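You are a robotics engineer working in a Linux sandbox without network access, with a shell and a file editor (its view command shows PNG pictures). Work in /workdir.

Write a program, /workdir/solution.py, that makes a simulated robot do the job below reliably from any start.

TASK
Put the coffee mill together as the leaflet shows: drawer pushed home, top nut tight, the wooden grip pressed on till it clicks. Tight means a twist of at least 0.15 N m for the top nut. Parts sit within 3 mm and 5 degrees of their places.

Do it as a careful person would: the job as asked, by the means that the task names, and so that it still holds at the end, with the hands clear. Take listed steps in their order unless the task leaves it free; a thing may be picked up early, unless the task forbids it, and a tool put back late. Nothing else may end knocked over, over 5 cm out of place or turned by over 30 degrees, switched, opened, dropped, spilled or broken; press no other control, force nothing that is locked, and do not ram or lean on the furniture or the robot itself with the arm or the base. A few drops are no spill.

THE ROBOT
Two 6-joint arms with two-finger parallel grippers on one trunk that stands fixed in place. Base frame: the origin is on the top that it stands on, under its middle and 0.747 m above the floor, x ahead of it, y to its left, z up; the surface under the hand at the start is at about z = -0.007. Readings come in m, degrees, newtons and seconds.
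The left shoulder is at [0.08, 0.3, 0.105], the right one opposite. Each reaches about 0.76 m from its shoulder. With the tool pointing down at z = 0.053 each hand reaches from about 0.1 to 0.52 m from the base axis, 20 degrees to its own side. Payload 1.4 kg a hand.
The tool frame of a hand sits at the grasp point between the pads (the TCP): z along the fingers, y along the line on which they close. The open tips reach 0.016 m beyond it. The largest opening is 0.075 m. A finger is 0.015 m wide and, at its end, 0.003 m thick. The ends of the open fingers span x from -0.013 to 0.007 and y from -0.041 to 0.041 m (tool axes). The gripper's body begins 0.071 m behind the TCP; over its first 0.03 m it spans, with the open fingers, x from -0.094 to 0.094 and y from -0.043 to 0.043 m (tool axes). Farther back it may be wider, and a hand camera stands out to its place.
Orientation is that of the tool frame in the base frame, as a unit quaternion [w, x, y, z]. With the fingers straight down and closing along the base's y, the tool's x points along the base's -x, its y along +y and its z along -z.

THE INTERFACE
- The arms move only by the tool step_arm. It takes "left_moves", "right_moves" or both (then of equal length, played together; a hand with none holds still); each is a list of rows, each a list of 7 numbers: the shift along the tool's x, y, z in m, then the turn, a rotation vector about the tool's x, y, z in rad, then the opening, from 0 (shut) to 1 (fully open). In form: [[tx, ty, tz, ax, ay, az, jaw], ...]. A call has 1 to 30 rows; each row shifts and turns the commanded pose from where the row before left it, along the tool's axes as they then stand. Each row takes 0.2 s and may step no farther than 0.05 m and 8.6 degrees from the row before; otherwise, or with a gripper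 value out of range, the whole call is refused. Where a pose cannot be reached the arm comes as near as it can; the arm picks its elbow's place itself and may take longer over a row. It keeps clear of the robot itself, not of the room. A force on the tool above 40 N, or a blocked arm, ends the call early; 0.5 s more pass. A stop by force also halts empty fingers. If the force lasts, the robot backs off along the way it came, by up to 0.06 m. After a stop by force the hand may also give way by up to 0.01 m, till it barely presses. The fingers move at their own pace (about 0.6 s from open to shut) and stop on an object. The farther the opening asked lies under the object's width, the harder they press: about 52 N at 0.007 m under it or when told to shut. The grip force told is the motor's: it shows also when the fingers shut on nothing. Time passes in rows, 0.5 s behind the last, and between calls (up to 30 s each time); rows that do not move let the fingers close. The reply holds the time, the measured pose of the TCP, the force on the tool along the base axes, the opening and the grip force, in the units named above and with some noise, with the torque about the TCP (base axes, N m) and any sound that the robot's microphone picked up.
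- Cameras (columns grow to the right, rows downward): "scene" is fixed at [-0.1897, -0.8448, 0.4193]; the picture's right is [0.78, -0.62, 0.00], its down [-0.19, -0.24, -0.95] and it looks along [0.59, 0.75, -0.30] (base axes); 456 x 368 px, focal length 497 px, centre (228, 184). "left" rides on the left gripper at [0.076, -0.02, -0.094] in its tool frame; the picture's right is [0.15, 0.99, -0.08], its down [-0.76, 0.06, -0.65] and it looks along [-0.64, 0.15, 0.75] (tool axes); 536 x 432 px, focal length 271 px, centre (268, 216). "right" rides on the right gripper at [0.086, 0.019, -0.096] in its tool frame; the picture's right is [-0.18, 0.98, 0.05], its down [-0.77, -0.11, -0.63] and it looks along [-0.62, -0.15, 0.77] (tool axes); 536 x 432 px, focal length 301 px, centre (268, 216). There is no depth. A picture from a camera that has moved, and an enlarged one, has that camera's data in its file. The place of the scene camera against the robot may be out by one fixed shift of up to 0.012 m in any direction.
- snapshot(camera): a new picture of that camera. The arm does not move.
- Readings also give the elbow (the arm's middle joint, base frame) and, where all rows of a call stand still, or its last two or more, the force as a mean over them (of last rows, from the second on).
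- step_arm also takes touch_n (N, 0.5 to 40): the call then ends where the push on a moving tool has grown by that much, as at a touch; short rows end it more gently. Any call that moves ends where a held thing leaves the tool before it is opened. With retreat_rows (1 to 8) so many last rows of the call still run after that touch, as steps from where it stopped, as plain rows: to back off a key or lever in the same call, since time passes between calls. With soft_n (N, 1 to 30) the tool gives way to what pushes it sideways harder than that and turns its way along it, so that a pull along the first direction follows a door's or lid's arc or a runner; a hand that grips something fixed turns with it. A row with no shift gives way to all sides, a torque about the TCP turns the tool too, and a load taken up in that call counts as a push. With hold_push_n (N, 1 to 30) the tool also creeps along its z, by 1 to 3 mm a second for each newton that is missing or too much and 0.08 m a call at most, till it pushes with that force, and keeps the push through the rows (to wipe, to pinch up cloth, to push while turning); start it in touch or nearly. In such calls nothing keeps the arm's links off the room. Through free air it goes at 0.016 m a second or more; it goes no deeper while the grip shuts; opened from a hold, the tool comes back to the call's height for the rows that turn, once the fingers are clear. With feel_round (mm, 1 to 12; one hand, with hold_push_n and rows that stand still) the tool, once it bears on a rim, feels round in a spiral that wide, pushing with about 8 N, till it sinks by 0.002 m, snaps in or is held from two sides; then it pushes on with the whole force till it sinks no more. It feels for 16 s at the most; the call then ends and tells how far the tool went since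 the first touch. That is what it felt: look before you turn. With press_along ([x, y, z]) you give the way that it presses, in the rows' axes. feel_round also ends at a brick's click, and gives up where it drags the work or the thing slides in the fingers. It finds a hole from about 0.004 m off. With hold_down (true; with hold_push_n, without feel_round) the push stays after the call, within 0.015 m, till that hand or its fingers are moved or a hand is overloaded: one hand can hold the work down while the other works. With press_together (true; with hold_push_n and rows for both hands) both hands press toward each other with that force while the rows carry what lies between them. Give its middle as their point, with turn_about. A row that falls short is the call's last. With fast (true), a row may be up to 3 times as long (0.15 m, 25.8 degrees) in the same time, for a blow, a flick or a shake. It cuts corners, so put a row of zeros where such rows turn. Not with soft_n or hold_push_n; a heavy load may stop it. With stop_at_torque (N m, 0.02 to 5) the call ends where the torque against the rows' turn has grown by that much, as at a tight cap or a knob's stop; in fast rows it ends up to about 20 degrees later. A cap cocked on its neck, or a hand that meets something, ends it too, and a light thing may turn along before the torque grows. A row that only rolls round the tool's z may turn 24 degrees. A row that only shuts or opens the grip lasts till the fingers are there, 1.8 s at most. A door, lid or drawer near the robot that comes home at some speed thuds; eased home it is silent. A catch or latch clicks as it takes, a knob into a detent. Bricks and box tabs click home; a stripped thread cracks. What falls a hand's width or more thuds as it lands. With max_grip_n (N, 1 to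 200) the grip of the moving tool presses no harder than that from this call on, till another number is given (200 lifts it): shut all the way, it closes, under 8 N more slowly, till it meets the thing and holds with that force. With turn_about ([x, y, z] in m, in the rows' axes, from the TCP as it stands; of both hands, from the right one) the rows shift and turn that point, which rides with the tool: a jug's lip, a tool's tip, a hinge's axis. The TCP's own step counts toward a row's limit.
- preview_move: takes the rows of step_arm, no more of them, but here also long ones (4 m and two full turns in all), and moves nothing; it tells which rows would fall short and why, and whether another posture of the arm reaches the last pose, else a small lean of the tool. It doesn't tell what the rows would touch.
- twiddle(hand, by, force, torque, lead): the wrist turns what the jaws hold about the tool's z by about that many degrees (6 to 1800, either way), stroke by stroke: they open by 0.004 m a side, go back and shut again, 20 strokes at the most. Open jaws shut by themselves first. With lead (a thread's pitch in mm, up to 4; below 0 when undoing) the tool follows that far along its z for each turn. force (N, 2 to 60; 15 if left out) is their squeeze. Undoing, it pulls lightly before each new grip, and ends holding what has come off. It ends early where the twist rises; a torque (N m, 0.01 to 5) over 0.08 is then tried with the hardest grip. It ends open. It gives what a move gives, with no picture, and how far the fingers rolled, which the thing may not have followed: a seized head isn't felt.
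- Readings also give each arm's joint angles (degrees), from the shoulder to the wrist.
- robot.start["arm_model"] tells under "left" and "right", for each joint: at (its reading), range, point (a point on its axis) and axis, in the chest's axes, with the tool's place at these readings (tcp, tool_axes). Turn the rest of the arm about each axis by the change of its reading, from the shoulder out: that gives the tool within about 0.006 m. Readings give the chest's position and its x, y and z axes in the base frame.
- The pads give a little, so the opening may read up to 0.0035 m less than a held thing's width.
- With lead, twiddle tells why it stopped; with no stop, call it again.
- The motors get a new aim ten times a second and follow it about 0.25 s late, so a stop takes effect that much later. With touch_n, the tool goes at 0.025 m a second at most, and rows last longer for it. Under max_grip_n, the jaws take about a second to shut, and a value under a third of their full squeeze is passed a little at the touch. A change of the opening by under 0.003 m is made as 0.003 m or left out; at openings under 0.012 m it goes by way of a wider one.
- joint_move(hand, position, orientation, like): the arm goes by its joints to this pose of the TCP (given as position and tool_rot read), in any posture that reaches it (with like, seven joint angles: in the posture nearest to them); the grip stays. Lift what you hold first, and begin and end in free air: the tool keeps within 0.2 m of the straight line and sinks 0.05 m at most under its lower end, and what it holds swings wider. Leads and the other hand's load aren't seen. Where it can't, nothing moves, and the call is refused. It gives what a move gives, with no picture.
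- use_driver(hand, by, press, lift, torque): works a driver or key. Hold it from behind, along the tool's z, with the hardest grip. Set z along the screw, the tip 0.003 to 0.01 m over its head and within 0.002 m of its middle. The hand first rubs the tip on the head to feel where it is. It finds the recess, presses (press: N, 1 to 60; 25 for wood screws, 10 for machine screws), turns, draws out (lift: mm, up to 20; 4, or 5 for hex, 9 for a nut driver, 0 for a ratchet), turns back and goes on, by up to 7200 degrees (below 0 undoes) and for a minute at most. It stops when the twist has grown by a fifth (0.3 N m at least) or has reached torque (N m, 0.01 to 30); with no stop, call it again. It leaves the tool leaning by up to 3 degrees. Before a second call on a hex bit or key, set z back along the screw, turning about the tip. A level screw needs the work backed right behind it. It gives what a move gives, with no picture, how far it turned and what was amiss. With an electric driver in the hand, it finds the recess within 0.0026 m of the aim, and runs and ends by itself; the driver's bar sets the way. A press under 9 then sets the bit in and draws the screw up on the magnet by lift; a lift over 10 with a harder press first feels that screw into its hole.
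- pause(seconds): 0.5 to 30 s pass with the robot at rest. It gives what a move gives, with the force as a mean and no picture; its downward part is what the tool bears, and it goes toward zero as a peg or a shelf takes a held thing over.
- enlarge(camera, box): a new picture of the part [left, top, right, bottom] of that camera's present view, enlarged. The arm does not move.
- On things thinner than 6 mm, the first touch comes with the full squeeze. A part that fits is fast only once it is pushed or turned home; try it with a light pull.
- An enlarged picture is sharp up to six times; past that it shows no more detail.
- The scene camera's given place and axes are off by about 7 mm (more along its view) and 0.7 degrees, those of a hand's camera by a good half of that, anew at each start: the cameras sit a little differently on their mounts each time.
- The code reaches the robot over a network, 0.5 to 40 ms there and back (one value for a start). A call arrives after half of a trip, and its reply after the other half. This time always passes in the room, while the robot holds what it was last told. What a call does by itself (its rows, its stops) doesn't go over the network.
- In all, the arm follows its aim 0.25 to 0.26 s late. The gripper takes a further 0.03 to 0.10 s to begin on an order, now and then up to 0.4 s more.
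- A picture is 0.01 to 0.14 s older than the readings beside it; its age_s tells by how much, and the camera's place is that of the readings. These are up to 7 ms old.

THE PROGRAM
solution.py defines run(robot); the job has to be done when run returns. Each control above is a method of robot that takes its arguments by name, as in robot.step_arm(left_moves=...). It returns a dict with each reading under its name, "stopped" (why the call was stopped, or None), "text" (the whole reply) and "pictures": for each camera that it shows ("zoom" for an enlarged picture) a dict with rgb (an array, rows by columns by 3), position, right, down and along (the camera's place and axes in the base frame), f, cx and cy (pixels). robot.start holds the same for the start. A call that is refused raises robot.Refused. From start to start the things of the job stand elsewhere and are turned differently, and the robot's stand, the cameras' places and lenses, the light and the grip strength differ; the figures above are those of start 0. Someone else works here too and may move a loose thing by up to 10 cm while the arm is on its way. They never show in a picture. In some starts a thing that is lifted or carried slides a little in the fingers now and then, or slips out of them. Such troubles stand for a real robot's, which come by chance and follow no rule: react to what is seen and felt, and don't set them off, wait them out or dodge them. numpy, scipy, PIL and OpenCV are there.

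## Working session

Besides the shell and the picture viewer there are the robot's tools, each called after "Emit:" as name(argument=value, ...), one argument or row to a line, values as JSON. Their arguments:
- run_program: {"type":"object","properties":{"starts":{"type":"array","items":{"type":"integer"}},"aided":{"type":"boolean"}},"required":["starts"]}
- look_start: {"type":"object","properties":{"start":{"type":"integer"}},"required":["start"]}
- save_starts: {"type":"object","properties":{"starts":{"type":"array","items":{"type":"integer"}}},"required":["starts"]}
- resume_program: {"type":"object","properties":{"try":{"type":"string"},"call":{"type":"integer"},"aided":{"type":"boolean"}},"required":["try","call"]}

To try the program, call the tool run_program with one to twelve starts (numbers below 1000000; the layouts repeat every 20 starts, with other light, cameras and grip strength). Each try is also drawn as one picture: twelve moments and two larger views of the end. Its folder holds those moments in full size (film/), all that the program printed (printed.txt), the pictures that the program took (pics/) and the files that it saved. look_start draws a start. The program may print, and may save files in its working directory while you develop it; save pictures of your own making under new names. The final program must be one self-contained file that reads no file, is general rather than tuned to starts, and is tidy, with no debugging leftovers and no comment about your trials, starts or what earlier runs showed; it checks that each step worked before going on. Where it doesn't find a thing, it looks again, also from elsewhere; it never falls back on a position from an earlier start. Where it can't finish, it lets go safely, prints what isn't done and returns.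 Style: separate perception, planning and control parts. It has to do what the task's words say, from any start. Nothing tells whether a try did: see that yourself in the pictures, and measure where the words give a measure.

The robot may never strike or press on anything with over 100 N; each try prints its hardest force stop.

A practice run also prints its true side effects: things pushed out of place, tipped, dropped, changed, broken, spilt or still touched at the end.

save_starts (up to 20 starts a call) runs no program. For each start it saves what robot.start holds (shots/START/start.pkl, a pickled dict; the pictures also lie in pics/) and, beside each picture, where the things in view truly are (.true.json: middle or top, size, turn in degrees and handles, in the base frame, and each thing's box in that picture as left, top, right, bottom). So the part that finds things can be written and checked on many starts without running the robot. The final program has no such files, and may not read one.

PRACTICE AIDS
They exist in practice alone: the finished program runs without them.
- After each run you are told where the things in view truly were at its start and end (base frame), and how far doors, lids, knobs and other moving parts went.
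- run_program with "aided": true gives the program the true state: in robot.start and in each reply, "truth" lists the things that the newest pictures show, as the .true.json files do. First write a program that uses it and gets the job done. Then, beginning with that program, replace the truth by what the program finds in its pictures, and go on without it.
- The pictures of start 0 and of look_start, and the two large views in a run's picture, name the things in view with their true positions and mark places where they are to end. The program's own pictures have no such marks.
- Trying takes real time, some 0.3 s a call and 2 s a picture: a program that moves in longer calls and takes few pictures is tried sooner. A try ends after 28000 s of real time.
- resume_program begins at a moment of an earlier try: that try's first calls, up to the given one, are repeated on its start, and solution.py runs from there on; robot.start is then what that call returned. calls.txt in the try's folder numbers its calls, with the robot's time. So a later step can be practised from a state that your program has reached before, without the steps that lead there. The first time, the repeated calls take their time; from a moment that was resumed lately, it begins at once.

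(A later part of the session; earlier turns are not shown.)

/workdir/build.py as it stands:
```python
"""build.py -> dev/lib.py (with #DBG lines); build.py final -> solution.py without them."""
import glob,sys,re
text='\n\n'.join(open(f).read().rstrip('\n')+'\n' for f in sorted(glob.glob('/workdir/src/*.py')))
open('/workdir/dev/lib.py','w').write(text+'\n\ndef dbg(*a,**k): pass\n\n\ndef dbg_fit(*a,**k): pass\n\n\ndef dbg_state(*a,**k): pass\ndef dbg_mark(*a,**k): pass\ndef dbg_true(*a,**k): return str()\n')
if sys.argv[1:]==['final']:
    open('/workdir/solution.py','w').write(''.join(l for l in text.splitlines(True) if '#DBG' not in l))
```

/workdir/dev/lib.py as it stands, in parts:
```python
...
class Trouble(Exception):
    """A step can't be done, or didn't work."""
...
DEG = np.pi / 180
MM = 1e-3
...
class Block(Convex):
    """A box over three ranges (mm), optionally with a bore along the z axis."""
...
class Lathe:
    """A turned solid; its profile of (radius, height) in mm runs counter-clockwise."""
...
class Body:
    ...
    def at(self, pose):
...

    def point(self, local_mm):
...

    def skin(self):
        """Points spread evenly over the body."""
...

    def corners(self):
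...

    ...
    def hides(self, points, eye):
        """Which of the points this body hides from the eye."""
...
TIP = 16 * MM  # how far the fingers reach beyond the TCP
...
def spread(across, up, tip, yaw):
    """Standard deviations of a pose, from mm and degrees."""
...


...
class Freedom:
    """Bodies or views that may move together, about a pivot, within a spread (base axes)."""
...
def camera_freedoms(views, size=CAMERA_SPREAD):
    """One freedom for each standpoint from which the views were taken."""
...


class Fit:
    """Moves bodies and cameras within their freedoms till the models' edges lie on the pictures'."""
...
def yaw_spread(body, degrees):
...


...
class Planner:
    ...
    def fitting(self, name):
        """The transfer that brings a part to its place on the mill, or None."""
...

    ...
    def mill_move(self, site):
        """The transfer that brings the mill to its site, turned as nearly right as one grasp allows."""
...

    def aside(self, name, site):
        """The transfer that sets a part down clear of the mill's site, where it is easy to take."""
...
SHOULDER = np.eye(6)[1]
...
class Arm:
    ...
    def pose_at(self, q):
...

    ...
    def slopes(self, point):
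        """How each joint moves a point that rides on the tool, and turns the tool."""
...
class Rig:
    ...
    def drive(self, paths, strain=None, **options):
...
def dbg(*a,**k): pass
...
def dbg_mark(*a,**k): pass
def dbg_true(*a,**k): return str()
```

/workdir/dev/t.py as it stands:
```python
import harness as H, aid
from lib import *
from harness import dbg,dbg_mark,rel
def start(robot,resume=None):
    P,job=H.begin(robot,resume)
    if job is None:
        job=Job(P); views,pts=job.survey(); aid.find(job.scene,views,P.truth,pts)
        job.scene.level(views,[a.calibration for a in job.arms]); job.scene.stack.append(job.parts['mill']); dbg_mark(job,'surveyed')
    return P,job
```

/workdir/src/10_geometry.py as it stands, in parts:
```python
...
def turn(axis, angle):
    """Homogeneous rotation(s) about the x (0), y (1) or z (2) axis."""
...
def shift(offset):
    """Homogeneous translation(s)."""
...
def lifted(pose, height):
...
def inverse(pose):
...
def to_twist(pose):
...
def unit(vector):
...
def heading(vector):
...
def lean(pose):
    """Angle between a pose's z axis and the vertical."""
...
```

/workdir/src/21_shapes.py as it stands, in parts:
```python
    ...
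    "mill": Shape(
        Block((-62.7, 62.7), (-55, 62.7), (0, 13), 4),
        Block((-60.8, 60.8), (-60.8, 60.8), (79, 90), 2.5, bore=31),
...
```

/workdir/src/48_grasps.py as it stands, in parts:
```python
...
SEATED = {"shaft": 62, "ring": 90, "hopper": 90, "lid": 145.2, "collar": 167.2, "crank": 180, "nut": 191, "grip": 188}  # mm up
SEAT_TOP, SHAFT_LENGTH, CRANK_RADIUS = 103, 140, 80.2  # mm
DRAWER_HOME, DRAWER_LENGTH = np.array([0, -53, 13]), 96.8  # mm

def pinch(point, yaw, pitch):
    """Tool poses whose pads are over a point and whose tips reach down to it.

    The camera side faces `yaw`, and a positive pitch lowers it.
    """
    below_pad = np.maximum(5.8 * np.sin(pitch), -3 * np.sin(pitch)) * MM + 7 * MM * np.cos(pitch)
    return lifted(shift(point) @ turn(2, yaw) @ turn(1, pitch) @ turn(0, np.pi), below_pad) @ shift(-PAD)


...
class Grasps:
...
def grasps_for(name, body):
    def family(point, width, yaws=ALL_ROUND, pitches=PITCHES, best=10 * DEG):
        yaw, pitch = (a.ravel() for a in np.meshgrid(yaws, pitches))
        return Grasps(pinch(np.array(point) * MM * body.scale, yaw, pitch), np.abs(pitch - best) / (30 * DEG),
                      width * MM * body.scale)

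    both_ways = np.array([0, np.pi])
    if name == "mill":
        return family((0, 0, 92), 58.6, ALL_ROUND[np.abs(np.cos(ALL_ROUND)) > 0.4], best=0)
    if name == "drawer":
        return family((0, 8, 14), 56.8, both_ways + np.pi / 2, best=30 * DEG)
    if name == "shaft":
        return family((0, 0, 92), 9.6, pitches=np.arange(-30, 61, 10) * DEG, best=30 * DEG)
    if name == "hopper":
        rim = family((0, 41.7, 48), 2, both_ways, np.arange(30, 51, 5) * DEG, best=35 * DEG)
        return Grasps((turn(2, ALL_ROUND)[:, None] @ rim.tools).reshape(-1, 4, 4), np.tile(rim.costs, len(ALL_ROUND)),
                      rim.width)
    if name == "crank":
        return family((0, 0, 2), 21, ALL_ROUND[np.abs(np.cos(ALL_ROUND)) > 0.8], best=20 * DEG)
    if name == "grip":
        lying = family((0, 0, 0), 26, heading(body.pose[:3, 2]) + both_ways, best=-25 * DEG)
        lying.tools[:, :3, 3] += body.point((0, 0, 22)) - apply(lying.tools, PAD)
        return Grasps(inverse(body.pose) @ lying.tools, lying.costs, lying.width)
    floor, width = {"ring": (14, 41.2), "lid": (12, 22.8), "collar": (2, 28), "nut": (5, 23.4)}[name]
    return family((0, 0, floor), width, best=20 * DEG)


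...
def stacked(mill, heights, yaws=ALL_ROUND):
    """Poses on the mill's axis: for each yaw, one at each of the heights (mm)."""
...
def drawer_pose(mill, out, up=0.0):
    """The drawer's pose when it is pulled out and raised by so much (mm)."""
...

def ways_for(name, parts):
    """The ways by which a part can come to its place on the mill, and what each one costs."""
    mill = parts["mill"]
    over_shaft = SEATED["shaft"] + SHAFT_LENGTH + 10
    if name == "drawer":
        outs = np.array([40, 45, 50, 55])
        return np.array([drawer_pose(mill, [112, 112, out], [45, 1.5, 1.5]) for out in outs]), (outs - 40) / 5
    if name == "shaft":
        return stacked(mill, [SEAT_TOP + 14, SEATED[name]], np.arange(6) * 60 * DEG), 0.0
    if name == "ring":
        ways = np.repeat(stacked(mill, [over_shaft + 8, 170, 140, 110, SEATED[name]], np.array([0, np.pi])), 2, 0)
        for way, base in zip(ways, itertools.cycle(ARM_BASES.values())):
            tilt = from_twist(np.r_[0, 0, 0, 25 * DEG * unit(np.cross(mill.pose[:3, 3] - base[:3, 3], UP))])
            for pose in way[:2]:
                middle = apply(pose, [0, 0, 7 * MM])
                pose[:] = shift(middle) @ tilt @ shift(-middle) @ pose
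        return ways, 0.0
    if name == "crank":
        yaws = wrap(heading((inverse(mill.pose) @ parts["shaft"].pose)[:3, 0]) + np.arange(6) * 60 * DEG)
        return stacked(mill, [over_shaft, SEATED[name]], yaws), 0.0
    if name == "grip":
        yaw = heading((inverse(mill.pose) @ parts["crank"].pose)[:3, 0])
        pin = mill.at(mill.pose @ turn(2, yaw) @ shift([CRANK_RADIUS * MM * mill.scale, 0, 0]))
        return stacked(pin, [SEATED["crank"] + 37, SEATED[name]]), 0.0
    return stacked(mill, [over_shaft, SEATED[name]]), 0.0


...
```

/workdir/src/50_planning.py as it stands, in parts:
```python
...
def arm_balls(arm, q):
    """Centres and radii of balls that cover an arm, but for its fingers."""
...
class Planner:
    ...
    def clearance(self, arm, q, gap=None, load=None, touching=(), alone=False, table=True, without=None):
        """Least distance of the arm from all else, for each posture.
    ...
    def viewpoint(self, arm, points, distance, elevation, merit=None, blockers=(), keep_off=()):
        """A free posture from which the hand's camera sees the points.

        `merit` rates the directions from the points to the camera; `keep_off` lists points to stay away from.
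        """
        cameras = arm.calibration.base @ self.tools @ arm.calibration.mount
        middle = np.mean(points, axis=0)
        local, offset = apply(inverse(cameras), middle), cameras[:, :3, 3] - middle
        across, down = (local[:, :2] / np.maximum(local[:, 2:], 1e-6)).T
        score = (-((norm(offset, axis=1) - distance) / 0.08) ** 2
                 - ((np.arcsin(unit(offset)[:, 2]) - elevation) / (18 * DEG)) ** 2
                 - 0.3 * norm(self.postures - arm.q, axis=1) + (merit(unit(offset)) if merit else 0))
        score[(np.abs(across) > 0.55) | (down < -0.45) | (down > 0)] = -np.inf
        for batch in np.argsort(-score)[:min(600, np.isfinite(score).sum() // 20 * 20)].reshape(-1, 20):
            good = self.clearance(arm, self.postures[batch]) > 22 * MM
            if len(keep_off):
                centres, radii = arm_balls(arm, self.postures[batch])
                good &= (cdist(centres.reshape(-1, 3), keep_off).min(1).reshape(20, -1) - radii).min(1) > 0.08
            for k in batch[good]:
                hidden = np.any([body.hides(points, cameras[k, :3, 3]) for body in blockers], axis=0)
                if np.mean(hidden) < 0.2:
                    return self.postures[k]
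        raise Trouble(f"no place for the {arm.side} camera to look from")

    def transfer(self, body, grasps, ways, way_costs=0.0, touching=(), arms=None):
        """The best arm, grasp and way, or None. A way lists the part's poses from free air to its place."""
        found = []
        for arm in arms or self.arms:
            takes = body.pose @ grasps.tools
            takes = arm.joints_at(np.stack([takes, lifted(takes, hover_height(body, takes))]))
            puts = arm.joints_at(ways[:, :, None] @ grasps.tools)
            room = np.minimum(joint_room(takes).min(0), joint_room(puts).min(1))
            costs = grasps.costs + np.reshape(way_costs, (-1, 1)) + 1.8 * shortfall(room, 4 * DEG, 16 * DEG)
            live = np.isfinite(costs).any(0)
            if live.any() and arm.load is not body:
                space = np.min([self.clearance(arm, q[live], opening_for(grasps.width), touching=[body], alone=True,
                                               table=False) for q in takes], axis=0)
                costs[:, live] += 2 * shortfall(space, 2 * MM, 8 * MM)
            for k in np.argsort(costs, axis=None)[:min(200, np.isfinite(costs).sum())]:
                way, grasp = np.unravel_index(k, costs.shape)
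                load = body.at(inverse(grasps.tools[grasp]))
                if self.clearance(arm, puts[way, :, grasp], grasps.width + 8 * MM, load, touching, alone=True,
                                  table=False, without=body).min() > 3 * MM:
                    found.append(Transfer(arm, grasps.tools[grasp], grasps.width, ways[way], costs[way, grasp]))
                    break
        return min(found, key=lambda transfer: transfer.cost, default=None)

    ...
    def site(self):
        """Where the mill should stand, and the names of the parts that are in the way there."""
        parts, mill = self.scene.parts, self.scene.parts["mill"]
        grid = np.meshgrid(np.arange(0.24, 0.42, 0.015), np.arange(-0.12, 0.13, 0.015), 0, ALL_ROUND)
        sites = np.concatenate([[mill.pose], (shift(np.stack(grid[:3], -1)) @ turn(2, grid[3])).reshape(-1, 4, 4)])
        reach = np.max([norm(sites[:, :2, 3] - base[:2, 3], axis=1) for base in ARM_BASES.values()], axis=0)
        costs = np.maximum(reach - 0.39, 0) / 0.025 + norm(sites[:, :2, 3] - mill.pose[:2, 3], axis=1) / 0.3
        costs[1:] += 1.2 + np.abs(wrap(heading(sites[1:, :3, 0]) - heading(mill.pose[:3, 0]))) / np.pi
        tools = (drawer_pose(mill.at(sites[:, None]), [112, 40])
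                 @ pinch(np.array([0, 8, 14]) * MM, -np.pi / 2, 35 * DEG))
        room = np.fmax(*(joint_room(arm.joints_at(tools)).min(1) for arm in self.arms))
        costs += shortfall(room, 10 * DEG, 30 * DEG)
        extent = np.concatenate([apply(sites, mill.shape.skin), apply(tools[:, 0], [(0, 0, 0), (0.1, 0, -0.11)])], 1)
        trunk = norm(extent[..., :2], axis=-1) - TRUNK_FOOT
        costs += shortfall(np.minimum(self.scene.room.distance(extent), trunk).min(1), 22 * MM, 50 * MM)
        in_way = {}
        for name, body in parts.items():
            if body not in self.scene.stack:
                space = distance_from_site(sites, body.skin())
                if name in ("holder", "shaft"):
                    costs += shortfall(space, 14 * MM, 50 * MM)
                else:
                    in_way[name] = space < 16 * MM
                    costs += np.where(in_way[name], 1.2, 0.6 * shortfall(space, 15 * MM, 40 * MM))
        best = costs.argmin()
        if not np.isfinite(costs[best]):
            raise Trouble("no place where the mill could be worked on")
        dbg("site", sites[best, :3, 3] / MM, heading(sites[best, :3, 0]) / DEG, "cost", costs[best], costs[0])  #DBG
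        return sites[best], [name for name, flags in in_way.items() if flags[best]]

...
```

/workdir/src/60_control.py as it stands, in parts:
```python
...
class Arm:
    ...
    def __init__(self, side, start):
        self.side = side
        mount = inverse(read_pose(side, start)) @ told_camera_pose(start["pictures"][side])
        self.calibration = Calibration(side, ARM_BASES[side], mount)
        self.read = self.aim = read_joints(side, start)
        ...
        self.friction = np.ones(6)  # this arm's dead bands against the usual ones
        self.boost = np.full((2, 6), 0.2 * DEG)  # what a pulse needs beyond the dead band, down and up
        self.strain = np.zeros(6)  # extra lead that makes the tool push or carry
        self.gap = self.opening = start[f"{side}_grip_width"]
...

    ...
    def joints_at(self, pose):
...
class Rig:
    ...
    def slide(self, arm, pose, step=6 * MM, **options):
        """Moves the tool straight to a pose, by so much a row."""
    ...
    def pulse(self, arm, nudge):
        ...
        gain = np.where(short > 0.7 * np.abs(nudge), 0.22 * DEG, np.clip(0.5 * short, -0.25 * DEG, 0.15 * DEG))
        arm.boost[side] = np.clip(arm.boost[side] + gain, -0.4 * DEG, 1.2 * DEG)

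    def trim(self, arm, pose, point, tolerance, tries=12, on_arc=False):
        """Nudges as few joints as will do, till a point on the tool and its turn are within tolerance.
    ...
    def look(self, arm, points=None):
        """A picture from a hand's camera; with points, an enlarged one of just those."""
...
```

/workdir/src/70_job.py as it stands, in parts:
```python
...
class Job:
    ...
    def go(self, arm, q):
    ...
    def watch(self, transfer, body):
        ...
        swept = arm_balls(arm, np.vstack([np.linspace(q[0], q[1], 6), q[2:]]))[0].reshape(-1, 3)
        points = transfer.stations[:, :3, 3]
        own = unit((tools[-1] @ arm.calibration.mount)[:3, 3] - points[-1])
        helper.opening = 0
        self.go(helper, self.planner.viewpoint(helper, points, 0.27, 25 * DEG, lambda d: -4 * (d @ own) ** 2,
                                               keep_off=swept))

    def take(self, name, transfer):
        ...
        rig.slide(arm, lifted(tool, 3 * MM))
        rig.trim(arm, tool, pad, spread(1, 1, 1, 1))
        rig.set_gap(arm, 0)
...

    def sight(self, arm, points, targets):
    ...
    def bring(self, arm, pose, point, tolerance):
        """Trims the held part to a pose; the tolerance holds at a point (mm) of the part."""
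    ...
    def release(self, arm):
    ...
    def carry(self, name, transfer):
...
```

```bash
cd /workdir && python3 - <<'E'
p='/workdir/src/60_control.py'; s=open(p).read()
s=s.replace("np.full((2, 6), 0.2 * DEG)","np.full((2, 6), 0.6 * DEG)").replace("-0.4 * DEG, 1.2 * DEG)","-0.2 * DEG, 1.5 * DEG)")
open(p,'w').write(s)
p='/workdir/src/70_job.py'; s=open(p).read()
s=s.replace("rig.trim(arm, tool, pad, spread(1, 1, 1, 1))","rig.trim(arm, tool, pad, spread(1.2, 1.2, 1, 1))")
s+='''
    def insert_drawer(self):
        rig, mill, drawer = self.rig, self.parts["mill"], self.parts["drawer"]
        transfer = self.planner.fitting("drawer")
        arm = transfer.arm
        out = drawer_out(mill, transfer.stations[-1])
        self.take("drawer", transfer)
        self.go(arm, arm.joints_at(transfer.stations[0] @ transfer.grasp))
        rig.slide(arm, drawer_pose(mill, 112, 3) @ inverse(arm.hold))
        for gap, tolerance in ((108, spread(2, 2, 1.5, 1.5)), (101, spread(0.8, 0.6, 0.8, 0.8))):
            self.sight(arm, np.vstack([drawer.corners(), mill.point([(-55, -53, 80), (55, -53, 80)])]), ["mill"])
            self.bring(arm, drawer_pose(mill, gap, 1.6), (0, DRAWER_LENGTH, 16), tolerance)
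        for depth in (88, 65, out):
            rig.slide(arm, drawer_pose(mill, depth, 1.2) @ inverse(arm.hold), step=4 * MM)
            dbg("out", drawer_out(mill, drawer.pose), depth)  #DBG
        self.release(arm)

    def push_drawer(self, arm):
        rig, mill, drawer = self.rig, self.parts["mill"], self.parts["drawer"]
        pusher = shift(np.array([0, -17.4, 10]) * MM) @ turn(2, -np.pi / 2) @ turn(1, 45 * DEG) @ turn(0, np.pi) @ shift([3 * MM, 0, -TIP])
        views = [rig.look(a, np.vstack([drawer.corners(), mill.corners()])) for a in self.arms]
        Fit([drawer, mill], views, [Freedom([drawer], spread(2, 2, 3, 1)), *camera_freedoms(views)]).run()
        dbg(dbg_true("drawer"), drawer_out(mill, drawer.pose))  #DBG
        arm.opening = 0
        self.go(arm, arm.joints_at(drawer_pose(mill, 75, 5) @ pusher))
        tool = drawer_pose(mill, 62) @ pusher
        rig.trim(arm, tool, tool[:3, 3], spread(1, 2, 2, 2))
        for out in (30, 10, -4):
            rig.slide(arm, drawer_pose(mill, out) @ pusher, step=3 * MM)
        rig.slide(arm, drawer_pose(mill, 25, 20) @ pusher)
        drawer.pose = drawer_pose(mill, 0)
        views = [rig.look(a, mill.corners()) for a in self.arms]
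        Fit([drawer, mill], views, [Freedom([drawer], spread(2, 1, 1, 1)), *camera_freedoms(views)]).run()
        dbg(dbg_true("drawer"), drawer_out(mill, drawer.pose))  #DBG
        self.scene.stack.append(drawer)
'''
open(p,'w').write(s)
p='/workdir/src/48_grasps.py'; s=open(p).read()
s=s.replace('''def ways_for(''','''def drawer_out(mill, pose):
    """How far (mm) a drawer at this pose is pulled out."""
    return DRAWER_HOME[1] - (inverse(mill.pose) @ pose)[1, 3] / (MM * mill.scale)


def ways_for(''')
open(p,'w').write(s)
E
python3 build.py
cat > solution.py <<'E'
import sys; sys.path.insert(0,'/workdir/dev')
from t import *
def run(robot):
    P,job=start(robot)
    site,way=job.planner.site()
    for n in way: job.carry(n,job.planner.aside(n,site)); dbg_mark(job,n)
    job.carry('mill',job.planner.mill_move(site)); dbg_mark(job,'mill')
    job.insert_drawer(); dbg_mark(job,'in')
    job.push_drawer(job.arms[0]); dbg_mark(job,'pushed')
E
cat > lg <<'E'
#!/bin/bash
# lg RUN FROMCALL [grep -v pattern]
awk -v n=${2:-0} '$1>=n' $(ls -d /workdir/runs/$1* | head -1)/log.txt | grep -Ev "^[0-9]+ [0-9]+s (learn|pulse${3:+|$3})" | sed -E 's/  */ /g; s/\[ /[/g; s/ \]/]/g; s/ [0-9]+s / /; s/([ [-])0\.([0-9])/\1.\2/g; s/-?0\.([] ])/0\1/g' | cut -c1-${W:-200}
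E
chmod +x lg
```

```text
(no output)
```

Emit:
run_program(
  starts=[6],
  aided=true,
)

```text
start 6: the program ran to its end; ended at 205 s after 164 calls; force stops 0; side effects: none; picture: runs/018_start6/film.png
truly, at the start (base frame, m): mill body middle [0.405, -0.061, 0.05], turned 104.0 degrees; mill drawer middle [0.291, 0.072, 0.016], turned 104.0 degrees; burr shaft middle [0.437, -0.176, 0.074], turned -90.0 degrees; ring burr middle [0.29, -0.121, 0.009], turned 105.0 degrees; copper hopper middle [0.425, 0.227, 0.029], turned 52.0 degrees; hopper lid middle [0.427, 0.08, 0.01], turned -22.0 degrees; thrust collar middle [0.228, -0.128, 0.004], turned -95.0 degrees; crank middle [0.354, -0.302, 0.013], turned -141.0 degrees; top nut middle [0.199, -0.227, 0.008], turned 174.0 degrees; crank grip middle [0.128, -0.162, 0.011], turned -174.0 degrees; tube cap middle [0.397, 0.321, 0.007], turned -55.0 degrees; tube cap middle [0.301, 0.371, 0.007], turned -130.0 degrees; burr holder middle [0.437, -0.176, 0.011], turned -82.0 degrees; tube cap middle [0.394, 0.44, 0.007], turned -88.0 degrees; tube cap middle [0.329, 0.438, 0.007], turned -88.0 degrees; tube cap middle [0.469, 0.464, 0.007], turned -58.0 degrees
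truly, at the end (base frame, m): mill body middle [0.271, 0.006, 0.05], turned -180.0 degrees; mill drawer middle [0.271, 0.036, 0.028], turned -179.0 degrees; burr shaft middle [0.437, -0.176, 0.074], turned -90.0 degrees; ring burr middle [0.29, -0.121, 0.009], turned 105.0 degrees; copper hopper middle [0.425, 0.227, 0.029], turned 52.0 degrees; hopper lid middle [0.427, 0.08, 0.01], turned -22.0 degrees; crank middle [0.354, -0.302, 0.013], turned -141.0 degrees; crank grip middle [0.128, -0.162, 0.011], turned -174.0 degrees; tube cap middle [0.397, 0.321, 0.007], turned -55.0 degrees; tube cap middle [0.301, 0.371, 0.007], turned -130.0 degrees; tube cap middle [0.217, 0.402, 0.007], turned -45.0 degrees; burr holder middle [0.437, -0.176, 0.011], turned -82.0 degrees; tube cap middle [0.329, 0.438, 0.007], turned -88.0 degrees; tube cap middle [0.394, 0.44, 0.007], turned -88.0 degrees; tube cap middle [0.255, 0.461, 0.007], turned -105.0 degrees; leaflet middle [0.627, -0.018, 0.123], turned -88.0 degrees
```

```bash
cd /workdir && grep MARK runs/018*/log.txt; ./lg 018 $(grep "MARK mill" runs/018*/log.txt | cut -d' ' -f1)
```

```text
70 65s MARK surveyed
92 113s MARK drawer
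120 151s MARK mill
153 192s MARK in
164 205s MARK pushed
120 fit f0120_26_mill mill .87 | [-.9 1.1 .6 .1 0 0]
120 MARK mill
120 take drawer left .00 [-36.1 -16.9 140.4 62.1 30.2 100.5 -21.8 -13.7 125. 57.3 27.7 65.1 -36.8 -5.1 128.6 38. 23.8 49.]
121 r at [225.8 17.7 172.6] miss [.4 -.5 3.6] dq [0 -.6 0 0 0 -.6] F [2.6 4.2 2.6] gap .0
122 l at [172.8 165.2 69.2] miss [3.9 -.6 1.6] dq [.1 .1 -.5 -.3 -.6 -.3] F [4.9 -.8 1.2] gap 74.4
123 fit f0123_27_drawer drawer .87 | [-1.6 .8 .3 .3 -.1 .2]
123 trim 0 [-5.7 1.4 -6.1 .2 .7 0]
124 l at [169.5 164.9 64.6] miss [2.1 -1.8 1.5] dq [0 0 -.4 -.2 0 .3] F [0 -1.2 2.5] gap 74.4
124 trim 1 [-2.3 1.7 -1.5 .7 .1 .4]
125 trim 2 [-2.3 .2 -1.3 .1 .1 .1]
126 trim 3 [-.9 .1 -.9 -.6 .1 .1]
127 l at [168.3 167. 36.] miss [1.1 .4 .7] dq [.3 -.3 0 0 0 .3] F [-1.4 -.4 2.4] gap 74.4
127 trim 0 [-1.1 -.4 -3.7 .2 .4 0]
128 trim 1 [-2.5 .7 .8 -.2 -.2 .1]
129 trim 2 [-2.6 1.1 -1.5 .2 .3 .1]
130 trim 3 [-1.5 .2 -.4 -.1 -.1 .4]
131 trim 4 [-.5 .4 -.4 -.3 -.4 .1]
132 l at [168.2 166.1 32.6] miss [.4 0 -.1] dq [.1 0 0 -.1 0 0] F [-1.5 .3 .4] gap 56.6
132 gap 56.60 56.64
133 l at [171.2 164.5 67.2] miss [3. -1.7 -1.1] dq [.1 .3 0 -.9 0 0] F [-1.2 -1.9 -3.4] gap 56.6
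134 fit f0134_28_drawer drawer .87 | [.9 1.6 -.5 .1 0 .7]
135 l at [267.1 175.6 90.5] miss [1. 2.1 1.] dq [.8 0 -.2 .5 .4 1.3] F [-4.3 -.6 -3.1] gap 56.6
136 l at [266.5 172.4 49.3] miss [-.2 .2 .8] dq [0 -.1 -.1 .1 0 -.7] F [.9 2.5 2.2] gap 56.6
138 fit f0138_29_drawer_mill drawer .87 mill .80 | [0 -.2 -.2 -.2 0 0] [.4 1. -.7 0 -.1 0] [.4 .8 -1. .2 .2 .1]
138 trim 0 [-.4 -3. -3.1 .3 -.3 -.7]
139 trim 1 [1.9 1.2 1.9 -.4 -.4 .4]
141 fit f0141_30_drawer_mill drawer .83 mill .80 | [0 0 0 -.1 0 -.1] [1.1 1.1 .5 .1 0 0] [1.4 1.7 -.8 .2 .2 0]
141 trim 0 [3.1 -4.8 2.2 -.3 -.4 .4]
142 trim 1 [2.3 .3 .8 .2 -.7 -.4]
143 trim 2 [.6 1. .3 .3 -.3 -.4]
144 trim 3 [.8 1. .4 .3 -.3 -.4]
145 trim 4 [.8 .8 .5 .3 -.3 -.3]
146 trim 5 [.7 1. .1 .4 -.3 -.4]
147 trim 6 [-.3 -.2 .4 .4 -.3 -.5]
148 l at [267.2 150.9 46.4] miss [-1. .5 -.2] dq [-.1 .2 -.2 .3 -.2 -.7] F [-3.7 3.5 -2.2] gap 56.6
148 out 88.68 88
149 l at [266.9 128.6 47.7] miss [-1.3 1.1 1.2] dq [-.3 -.2 -.3 .7 -.7 -.9] F [-4.5 3.8 -1.3] gap 56.6
149 out 66.46 65
150 l at [267.3 103.9 46.4] miss [-.9 1.3 -.1] dq [-.3 .1 -.3 .6 -.7 -.6] F [-3.9 4.8 -.8] gap 56.6
150 out 41.76 40.00
151 l at [267. 103.7 46.8] miss [-.3 -.2 .4] dq [0 0 0 .1 0 -.3] F [1.1 .7 -1.1] gap 56.6
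152 l at [266.6 103.7 46.8] miss [-.4 0 .1] dq [0 0 0 0 0 -.4] F [1.6 1.1 -1.7] gap 70.5
153 l at [269.9 100.7 84.6] miss [3.3 -3. 2.9] dq [-.1 0 -.4 -.6 0 -.3] F [.2 -.2 -2.3] gap 70.5
153 MARK in
155 fit f0155_31_drawer_mill drawer .26 mill .80 | [-.5 -1.7 -2.2 .6 2.4 -.2] [.7 .7 0 .1 0 0] [.9 2. -.3 .1 .1 0]
155 TRUE drawer c=[1.1 -60 28.5] yaw 1 tilt 12 z [-1. 57.] 39.83
156 l at [268.2 170.1 40] miss [.6 -3. 2.1] dq [-1.1 -.6 -.1 -.8 -.7 -2.3] F [3.6 -1.5 1.4] gap .0
156 trim 0 [-.6 -10 -7.2 -.4 0 -.7]
157 l at [265.1 160.3 34.2] miss [-2.3 .2 1.2] dq [.3 -.7 .5 .2 .6 .5] F [-3.1 2.1 .1] gap .0
157 trim 1 [2.6 -.2 -1.3 .2 -.8 .9]
158 trim 2 [-.8 .3 -1.4 .2 -.3 .4]
159 l at [269.7 143.2 31.8] miss [2.1 15. -1.] dq [1.8 -1. -.1 2.4 -2.4 .5] F [1.7 9.4 8.5] gap .0
160 l at [274.9 108.5 36.5] miss [7.3 .2 3.8] dq [.3 -.6 -.1 -1.1 -.6 .6] F [-2.7 3. -1.] gap .0
161 l at [275.2 96.7 36.2] miss [7.5 2.4 3.6] dq [.6 -.9 .1 -.8 -.9 1.] F [-2.5 4.4 .2] gap .0
162 l at [269.5 124.5 53.6] miss [1.9 1.4 .9] dq [.6 -.5 .4 -.5 .4 .7] F [-1.3 -2.5 -3.6] gap .0
164 fit f0164_32_drawer_mill drawer .71 mill .63 | [-2.1 11.6 -.4 -.5 .1 1.5] [.9 -.2 .4 0 0 0] [1. 3.3 .2 .1 0 0]
164 TRUE drawer c=[0 -29. 29.5] yaw 1 tilt 0 z [11. 46.] 11.66
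164 MARK pushed
```

```bash
cd /workdir && python3 tmp/mont.py tmp/m.png 1 runs/018*/f0141* runs/018*/f0164*
```

```text
(no output)
```

View /workdir/tmp/m.png

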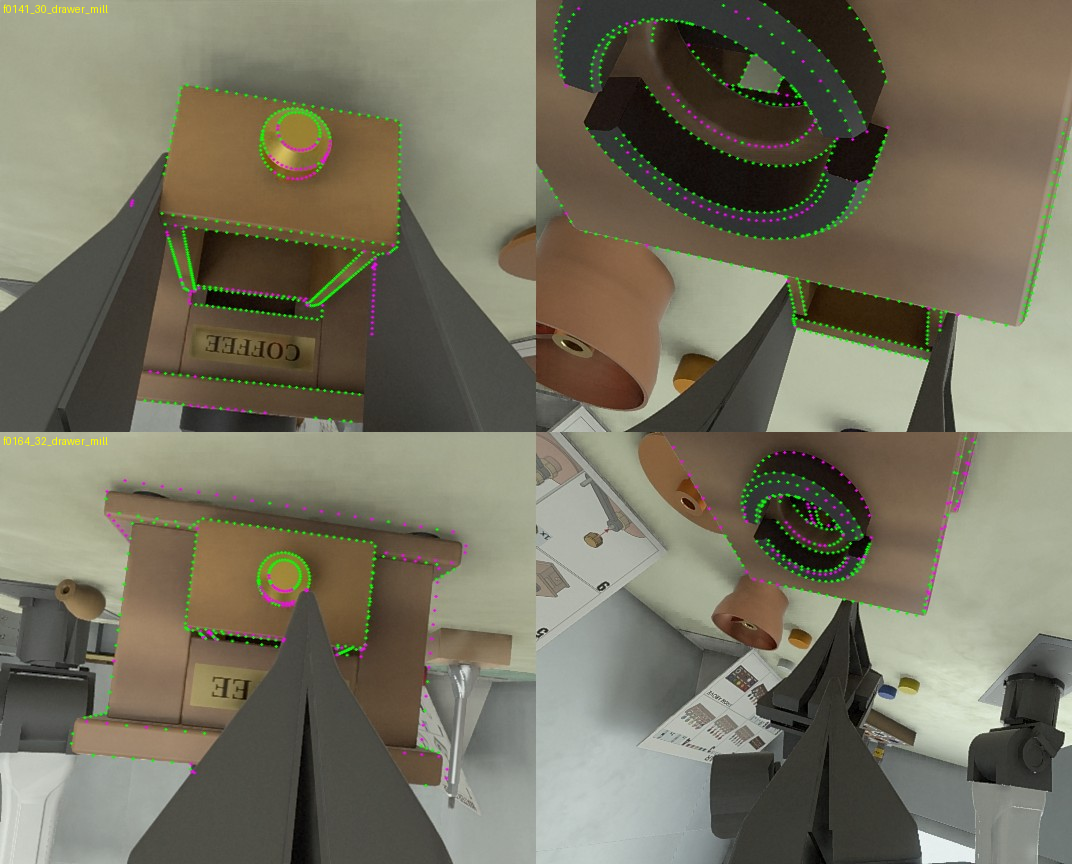

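```bash
cd /workdir && python3 - <<'E'
p='/workdir/src/21_shapes.py'; s=open(p).read()
s=s.replace("Block((-62.7, 62.7), (-55, 62.7), (0, 13), 4)","Block((-62.7, 62.7), (-54, 62.7), (3.5, 13), 2.5),\n        *(Lathe([(0, 0), (7, 0), (7, 3.5), (0, 3.5)], (x, y, 0)) for x in (-47, 47) for y in (-42, 47))")
open(p,'w').write(s)
p='/workdir/src/48_grasps.py'; s=open(p).read()
s=s.replace("return family((0, 8, 14), 56.8, both_ways + np.pi / 2, best=30 * DEG)","return family((0, 10, 18), 56.8, both_ways + np.pi / 2, np.arange(-30, 46, 5) * DEG, best=35 * DEG)")
s=s.replace("outs = np.array([40, 45, 50, 55])","outs = np.array([24, 28, 32])").replace("(outs - 40) / 5","(outs - 24) / 16")
s=s.replace('''def pinch(''','''# The narrow places on a part's way down: a height on the part, and the point (mm) of another part that it has to pass.
SHAFT_TIP = "shaft", (0, 0, SHAFT_LENGTH)
GATES = {
    "shaft": (0, "mill", (0, 0, 68)), "ring": (0, "mill", (0, 0, SEAT_TOP)), "hopper": (39, *SHAFT_TIP),
    "lid": (3, *SHAFT_TIP), "collar": (0, *SHAFT_TIP), "crank": (0, *SHAFT_TIP), "nut": (0, *SHAFT_TIP),
    "grip": (0, "crank", (CRANK_RADIUS, 0, 27.5))}


def pinch(''',1)
open(p,'w').write(s)
p='/workdir/src/50_planning.py'; s=open(p).read()
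s=s.replace("[112, 40])\n                 @ pinch(np.array([0, 8, 14]) * MM, -np.pi / 2, 35 * DEG))","[112, 0])\n                 @ pinch(np.array([0, 10, 18]) * MM, -np.pi / 2, 45 * DEG))")
open(p,'w').write(s)
p='/workdir/src/70_job.py'; s=open(p).read()
s=s.replace('''        points = transfer.stations[:, :3, 3]
        own = unit((tools[-1] @ arm.calibration.mount)[:3, 3] - points[-1])''','''        points = body.at(transfer.stations[max(len(transfer.stations) - 2, 0)]).skin()[:12]
        own = unit((tools[-1] @ arm.calibration.mount)[:3, 3] - tools[-1, :3, 3])''').replace("keep_off=swept))","self.scene.stack[:1] * (body not in self.scene.stack), swept))")
s=s.replace("for depth in (88, 65, out):","for depth in (88, 60, out):")
s=s.replace('''        arm.opening = 0
        self.go(arm, arm.joints_at(drawer_pose(mill, 75, 5) @ pusher))
        tool = drawer_pose(mill, 62) @ pusher''','''        arm.opening = 6 * MM
        self.go(arm, arm.joints_at(drawer_pose(mill, 55, 8) @ pusher))
        tool = drawer_pose(mill, 40) @ pusher''').replace("for out in (30, 10, -4):","for out in (10, -4, -10):")
s+='''
    def entry(self, name, transfer_yaw, above):
        """The part's pose when it is so far (mm) above the narrow place that it has to pass."""
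        mouth, target, point = GATES[name]
        mill = self.parts["mill"]
        pose = mill.pose @ turn(2, transfer_yaw)
        pose[:3, 3] = self.parts[target].point(point)
        return pose @ shift([0, 0, (above - mouth) * MM * mill.scale])

    def offer(self, name):
        rig, body, mill = self.rig, self.parts[name], self.parts["mill"]
        transfer = self.planner.fitting(name)
        arm = transfer.arm
        self.take(name, transfer)
        self.go(arm, arm.joints_at(transfer.stations[0] @ transfer.grasp))
        return transfer

    def lower(self, name, transfer):
        rig, body, mill, arm = self.rig, self.parts[name], self.parts["mill"], transfer.arm
        yaw = heading((inverse(mill.pose) @ transfer.stations[-1])[:3, 0])
        mouth, target, point = GATES[name]
        for station in transfer.stations[1:-1]:
            rig.slide(arm, station @ inverse(arm.hold))
        for above in {"shaft": (42, 2.5)}.get(name, (6, 2.5)):
            focus = np.vstack([body.corners(), self.parts[target].point(np.add(point, [(25, 25, -30), (-25, -25, -30), (25, -25, 0), (-25, 25, 0)]))])
            self.sight(arm, focus, [target])
            pose = self.entry(name, yaw, above)
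            if norm(pose[:3, 3] - body.pose[:3, 3]) > 12 * MM:
                rig.slide(arm, lifted(pose, 4 * MM) @ inverse(arm.hold))
            fine = above < 3
            if fine:
                arc = arm.slopes(body.point((0, 0, mouth)))[:3, 1]
                pose = shift(np.r_[arc[:2] / arc[2] * above * MM, 0]) @ pose
            rig.trim(arm, pose @ inverse(arm.hold), body.at(pose).point((0, 0, mouth)),
                     spread(0.45, 1.5, 0.8, 1) if fine else spread(1.5, 2, 1, 1), on_arc=fine)
        swing = -8 * MM / arm.slopes(body.point((0, 0, mouth)))[2, 1]
        rig.drive({arm: np.linspace(arm.q, arm.q + SHOULDER * swing, 5)[1:]})
        dbg("gate", (body.pose - self.entry(name, yaw, 0))[:3, 3] / MM, dbg_true(name))  #DBG
        home = stacked(mill, [SEATED[name]], np.array([yaw]))[0, 0]
        if name == "grip":
            home[:2, 3] = self.entry(name, yaw, 0)[:2, 3]
        while True:
            before = body.pose[2, 3]
            height = max(before - home[2, 3] - 20 * MM, -5 * MM)
            rig.slide(arm, lifted(home, height) @ inverse(arm.hold), step=3 * MM)
            dbg("down", (body.pose - home)[:3, 3] / MM)  #DBG
            if height < 0 or before - body.pose[2, 3] < 5 * MM:
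                break

    def check(self, name):
        body = self.parts[name]
        views = [self.rig.look(a, body.corners()) for a in self.arms]
        Fit([body, *self.scene.stack], views, [Freedom([body], spread(1, 2, 2, yaw_spread(body, 4))), *camera_freedoms(views, spread(1.5, 1.5, 0.2, 0.2))]).run()
        dbg("check", name, to_twist(inverse(self.parts["mill"].pose) @ body.pose)[:3] / MM / body.scale, lean(body.pose) / DEG, dbg_true(name))  #DBG
        self.scene.stack.append(body)
'''
open(p,'w').write(s)
E
python3 build.py
cat > solution.py <<'E'
import sys; sys.path.insert(0,'/workdir/dev')
from t import *
def run(robot):
    P,job=start(robot,(18,120))
    job.insert_drawer(); dbg_mark(job,'in')
    job.push_drawer(job.arms[0]); dbg_mark(job,'pushed')
    for n in ('shaft',):
        job.tr=job.offer(n); dbg_mark(job,'offer '+n); job.lower(n,job.tr); job.release(job.tr.arm); job.check(n); dbg_mark(job,n)
E
```

```text
(no output)
```

Emit:
resume_program(
  try="018_start6",
  call=120,
  aided=true,
)

```text
start 6: the program crashed; ended at 151 s after 0 calls; force stops 0; side effects: none; picture: runs/019_start6/film.png
truly, at the start (base frame, m): mill body middle [0.405, -0.061, 0.05], turned 104.0 degrees; mill drawer middle [0.291, 0.072, 0.016], turned 104.0 degrees; burr shaft middle [0.437, -0.176, 0.074], turned -90.0 degrees; ring burr middle [0.29, -0.121, 0.009], turned 105.0 degrees; copper hopper middle [0.425, 0.227, 0.029], turned 52.0 degrees; hopper lid middle [0.427, 0.08, 0.01], turned -22.0 degrees; thrust collar middle [0.228, -0.128, 0.004], turned -95.0 degrees; crank middle [0.354, -0.302, 0.013], turned -141.0 degrees; top nut middle [0.199, -0.227, 0.008], turned 174.0 degrees; crank grip middle [0.128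, -0.162, 0.011], turned -174.0 degrees; tube cap middle [0.397, 0.321, 0.007], turned -55.0 degrees; tube cap middle [0.301, 0.371, 0.007], turned -130.0 degrees; burr holder middle [0.437, -0.176, 0.011], turned -82.0 degrees; tube cap middle [0.394, 0.44, 0.007], turned -88.0 degrees; tube cap middle [0.329, 0.438, 0.007], turned -88.0 degrees; tube cap middle [0.469, 0.464, 0.007], turned -58.0 degrees
truly, at the end (base frame, m): mill body middle [0.272, 0.008, 0.05], turned 179.0 degrees; mill drawer middle [0.149, 0.138, 0.016], turned 134.0 degrees; burr shaft middle [0.437, -0.176, 0.074], turned -90.0 degrees; ring burr middle [0.29, -0.121, 0.009], turned 105.0 degrees; copper hopper middle [0.425, 0.227, 0.029], turned 52.0 degrees; hopper lid middle [0.427, 0.08, 0.01], turned -22.0 degrees; thrust collar middle [0.228, -0.128, 0.004], turned -95.0 degrees; crank middle [0.354, -0.302, 0.013], turned -141.0 degrees; top nut middle [0.199, -0.227, 0.008], turned 174.0 degrees; crank grip middle [0.128, -0.162, 0.011], turned -174.0 degrees; tube cap middle [0.397, 0.321, 0.007], turned -55.0 degrees; tube cap middle [0.301, 0.371, 0.007], turned -130.0 degrees; tube cap middle [0.217, 0.402, 0.007], turned -45.0 degrees; tube cap middle [0.329, 0.438, 0.007], turned -88.0 degrees; tube cap middle [0.394, 0.44, 0.007], turned -88.0 degrees; burr holder middle [0.437, -0.176, 0.011], turned -82.0 degrees
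Traceback (most recent call last):
  File "solution.py", line 5, in run
    job.insert_drawer(); dbg_mark(job,'in')
    ~~~~~~~~~~~~~~~~~^^
  File "/workdir/dev/lib.py", line 1670, in insert_drawer
    self.take("drawer", transfer)
    ~~~~~~~~~^^^^^^^^^^^^^^^^^^^^
  File "/workdir/dev/lib.py", line 1619, in take
    self.watch(transfer, body)
    ~~~~~~~~~~^^^^^^^^^^^^^^^^
  File "/workdir/dev/lib.py", line 1613, in watch
    self.go(helper, self.planner.viewpoint(helper, points, 0.27, 25 * DEG, lambda d: -4 * (d @ own) ** 2,
                    ~~~~~~~~~~~~~~~~~~~~~~^^^^^^^^^^^^^^^^^^^^^^^^^^^^^^^^^^^^^^^^^^^^^^^^^^^^^^^^^^^^^^^
  File "/workdir/dev/lib.py", line 1230, in viewpoint
    raise Trouble(f"no place for the {arm.side} camera to look from")
lib.Trouble: no place for the right camera to look from
```

```bash
cd /workdir && ./lg 019 0 trim
```

```text
120 take drawer left .17 [-36.7 -17.5 139.8 62.9 30.2 99.7 -22.3 -13.7 124.1 57.9 27.6 64.6 -39.9 -3.2 126.1 37.4 22.8 45.8]
```

```bash
cd /workdir && python3 - <<'E'
p='/workdir/src/50_planning.py'; s=open(p).read()
a=s.index("        score[(np.abs(across)"); b=s.index("    def transfer(")
s=s[:a]+'''        score -= 40 * (np.maximum(np.abs(across) - 0.5, 0) + np.maximum(np.abs(down + 0.25) - 0.2, 0)).clip(max=1)
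        best, best_score = None, -np.inf
        for batch in np.argsort(-score)[:3000].reshape(-1, 20):
            if score[batch[0]] < best_score:
                break
            good = self.clearance(arm, self.postures[batch]) > 22 * MM
            if len(keep_off):
                centres, radii = arm_balls(arm, self.postures[batch])
                centres = np.concatenate([centres, arm.pose_at(self.postures[batch])[:, None, :3, 3]], 1)
                apart = cdist(centres.reshape(-1, 3), keep_off).min(1).reshape(20, -1) - np.r_[radii, 0.03]
                good &= apart.min(1) > 0.08
            for k in batch[good]:
                score[k] -= 12 * np.mean(np.any([body.hides(points, cameras[k, :3, 3]) for body in blockers], axis=0))
                if score[k] > best_score:
                    best, best_score = k, score[k]
        if best is None:
            raise Trouble(f"no place for the {arm.side} camera to look from")
        dbg("viewpoint", best_score, level=2)  #DBG
        return self.postures[best]

'''+s[b:]
open(p,'w').write(s)
E
python3 build.py
```

```text
(no output)
```

Emit:
resume_program(
  try="018_start6",
  call=120,
  aided=true,
)

```text
start 6: the program ran to its end; ended at 247 s after 68 calls; force stops 0; side effects: none; picture: runs/020_start6/film.png
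truly, at the start (base frame, m): mill body middle [0.405, -0.061, 0.05], turned 104.0 degrees; mill drawer middle [0.291, 0.072, 0.016], turned 104.0 degrees; burr shaft middle [0.437, -0.176, 0.074], turned -90.0 degrees; ring burr middle [0.29, -0.121, 0.009], turned 105.0 degrees; copper hopper middle [0.425, 0.227, 0.029], turned 52.0 degrees; hopper lid middle [0.427, 0.08, 0.01], turned -22.0 degrees; thrust collar middle [0.228, -0.128, 0.004], turned -95.0 degrees; crank middle [0.354, -0.302, 0.013], turned -141.0 degrees; top nut middle [0.199, -0.227, 0.008], turned 174.0 degrees; crank grip middle [0.128, -0.162, 0.011], turned -174.0 degrees; tube cap middle [0.397, 0.321, 0.007], turned -55.0 degrees; tube cap middle [0.301, 0.371, 0.007], turned -130.0 degrees; burr holder middle [0.437, -0.176, 0.011], turned -82.0 degrees; tube cap middle [0.394, 0.44, 0.007], turned -88.0 degrees; tube cap middle [0.329, 0.438, 0.007], turned -88.0 degrees; tube cap middle [0.469, 0.464, 0.007], turned -58.0 degrees
truly, at the end (base frame, m): mill body middle [0.272, 0.002, 0.05], turned -180.0 degrees; mill drawer middle [0.272, 0.016, 0.028], turned -180.0 degrees; burr shaft middle [0.272, 0.003, 0.128], turned -2.0 degrees; ring burr middle [0.29, -0.121, 0.009], turned 105.0 degrees; copper hopper middle [0.425, 0.227, 0.029], turned 52.0 degrees; hopper lid middle [0.427, 0.08, 0.01], turned -22.0 degrees; thrust collar middle [0.228, -0.128, 0.004], turned -95.0 degrees; crank middle [0.354, -0.302, 0.013], turned -141.0 degrees; top nut middle [0.199, -0.227, 0.008], turned 174.0 degrees; crank grip middle [0.128, -0.162, 0.011], turned -174.0 degrees; tube cap middle [0.301, 0.371, 0.007], turned -130.0 degrees; burr holder middle [0.434, -0.176, 0.011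], turned -82.0 degrees; tube cap middle [0.217, 0.402, 0.007], turned -45.0 degrees; tube cap middle [0.397, 0.321, 0.007], turned -55.0 degrees; leaflet middle [0.627, -0.018, 0.123], turned -88.0 degrees; tube cap middle [0.255, 0.461, 0.007], turned -105.0 degrees
```

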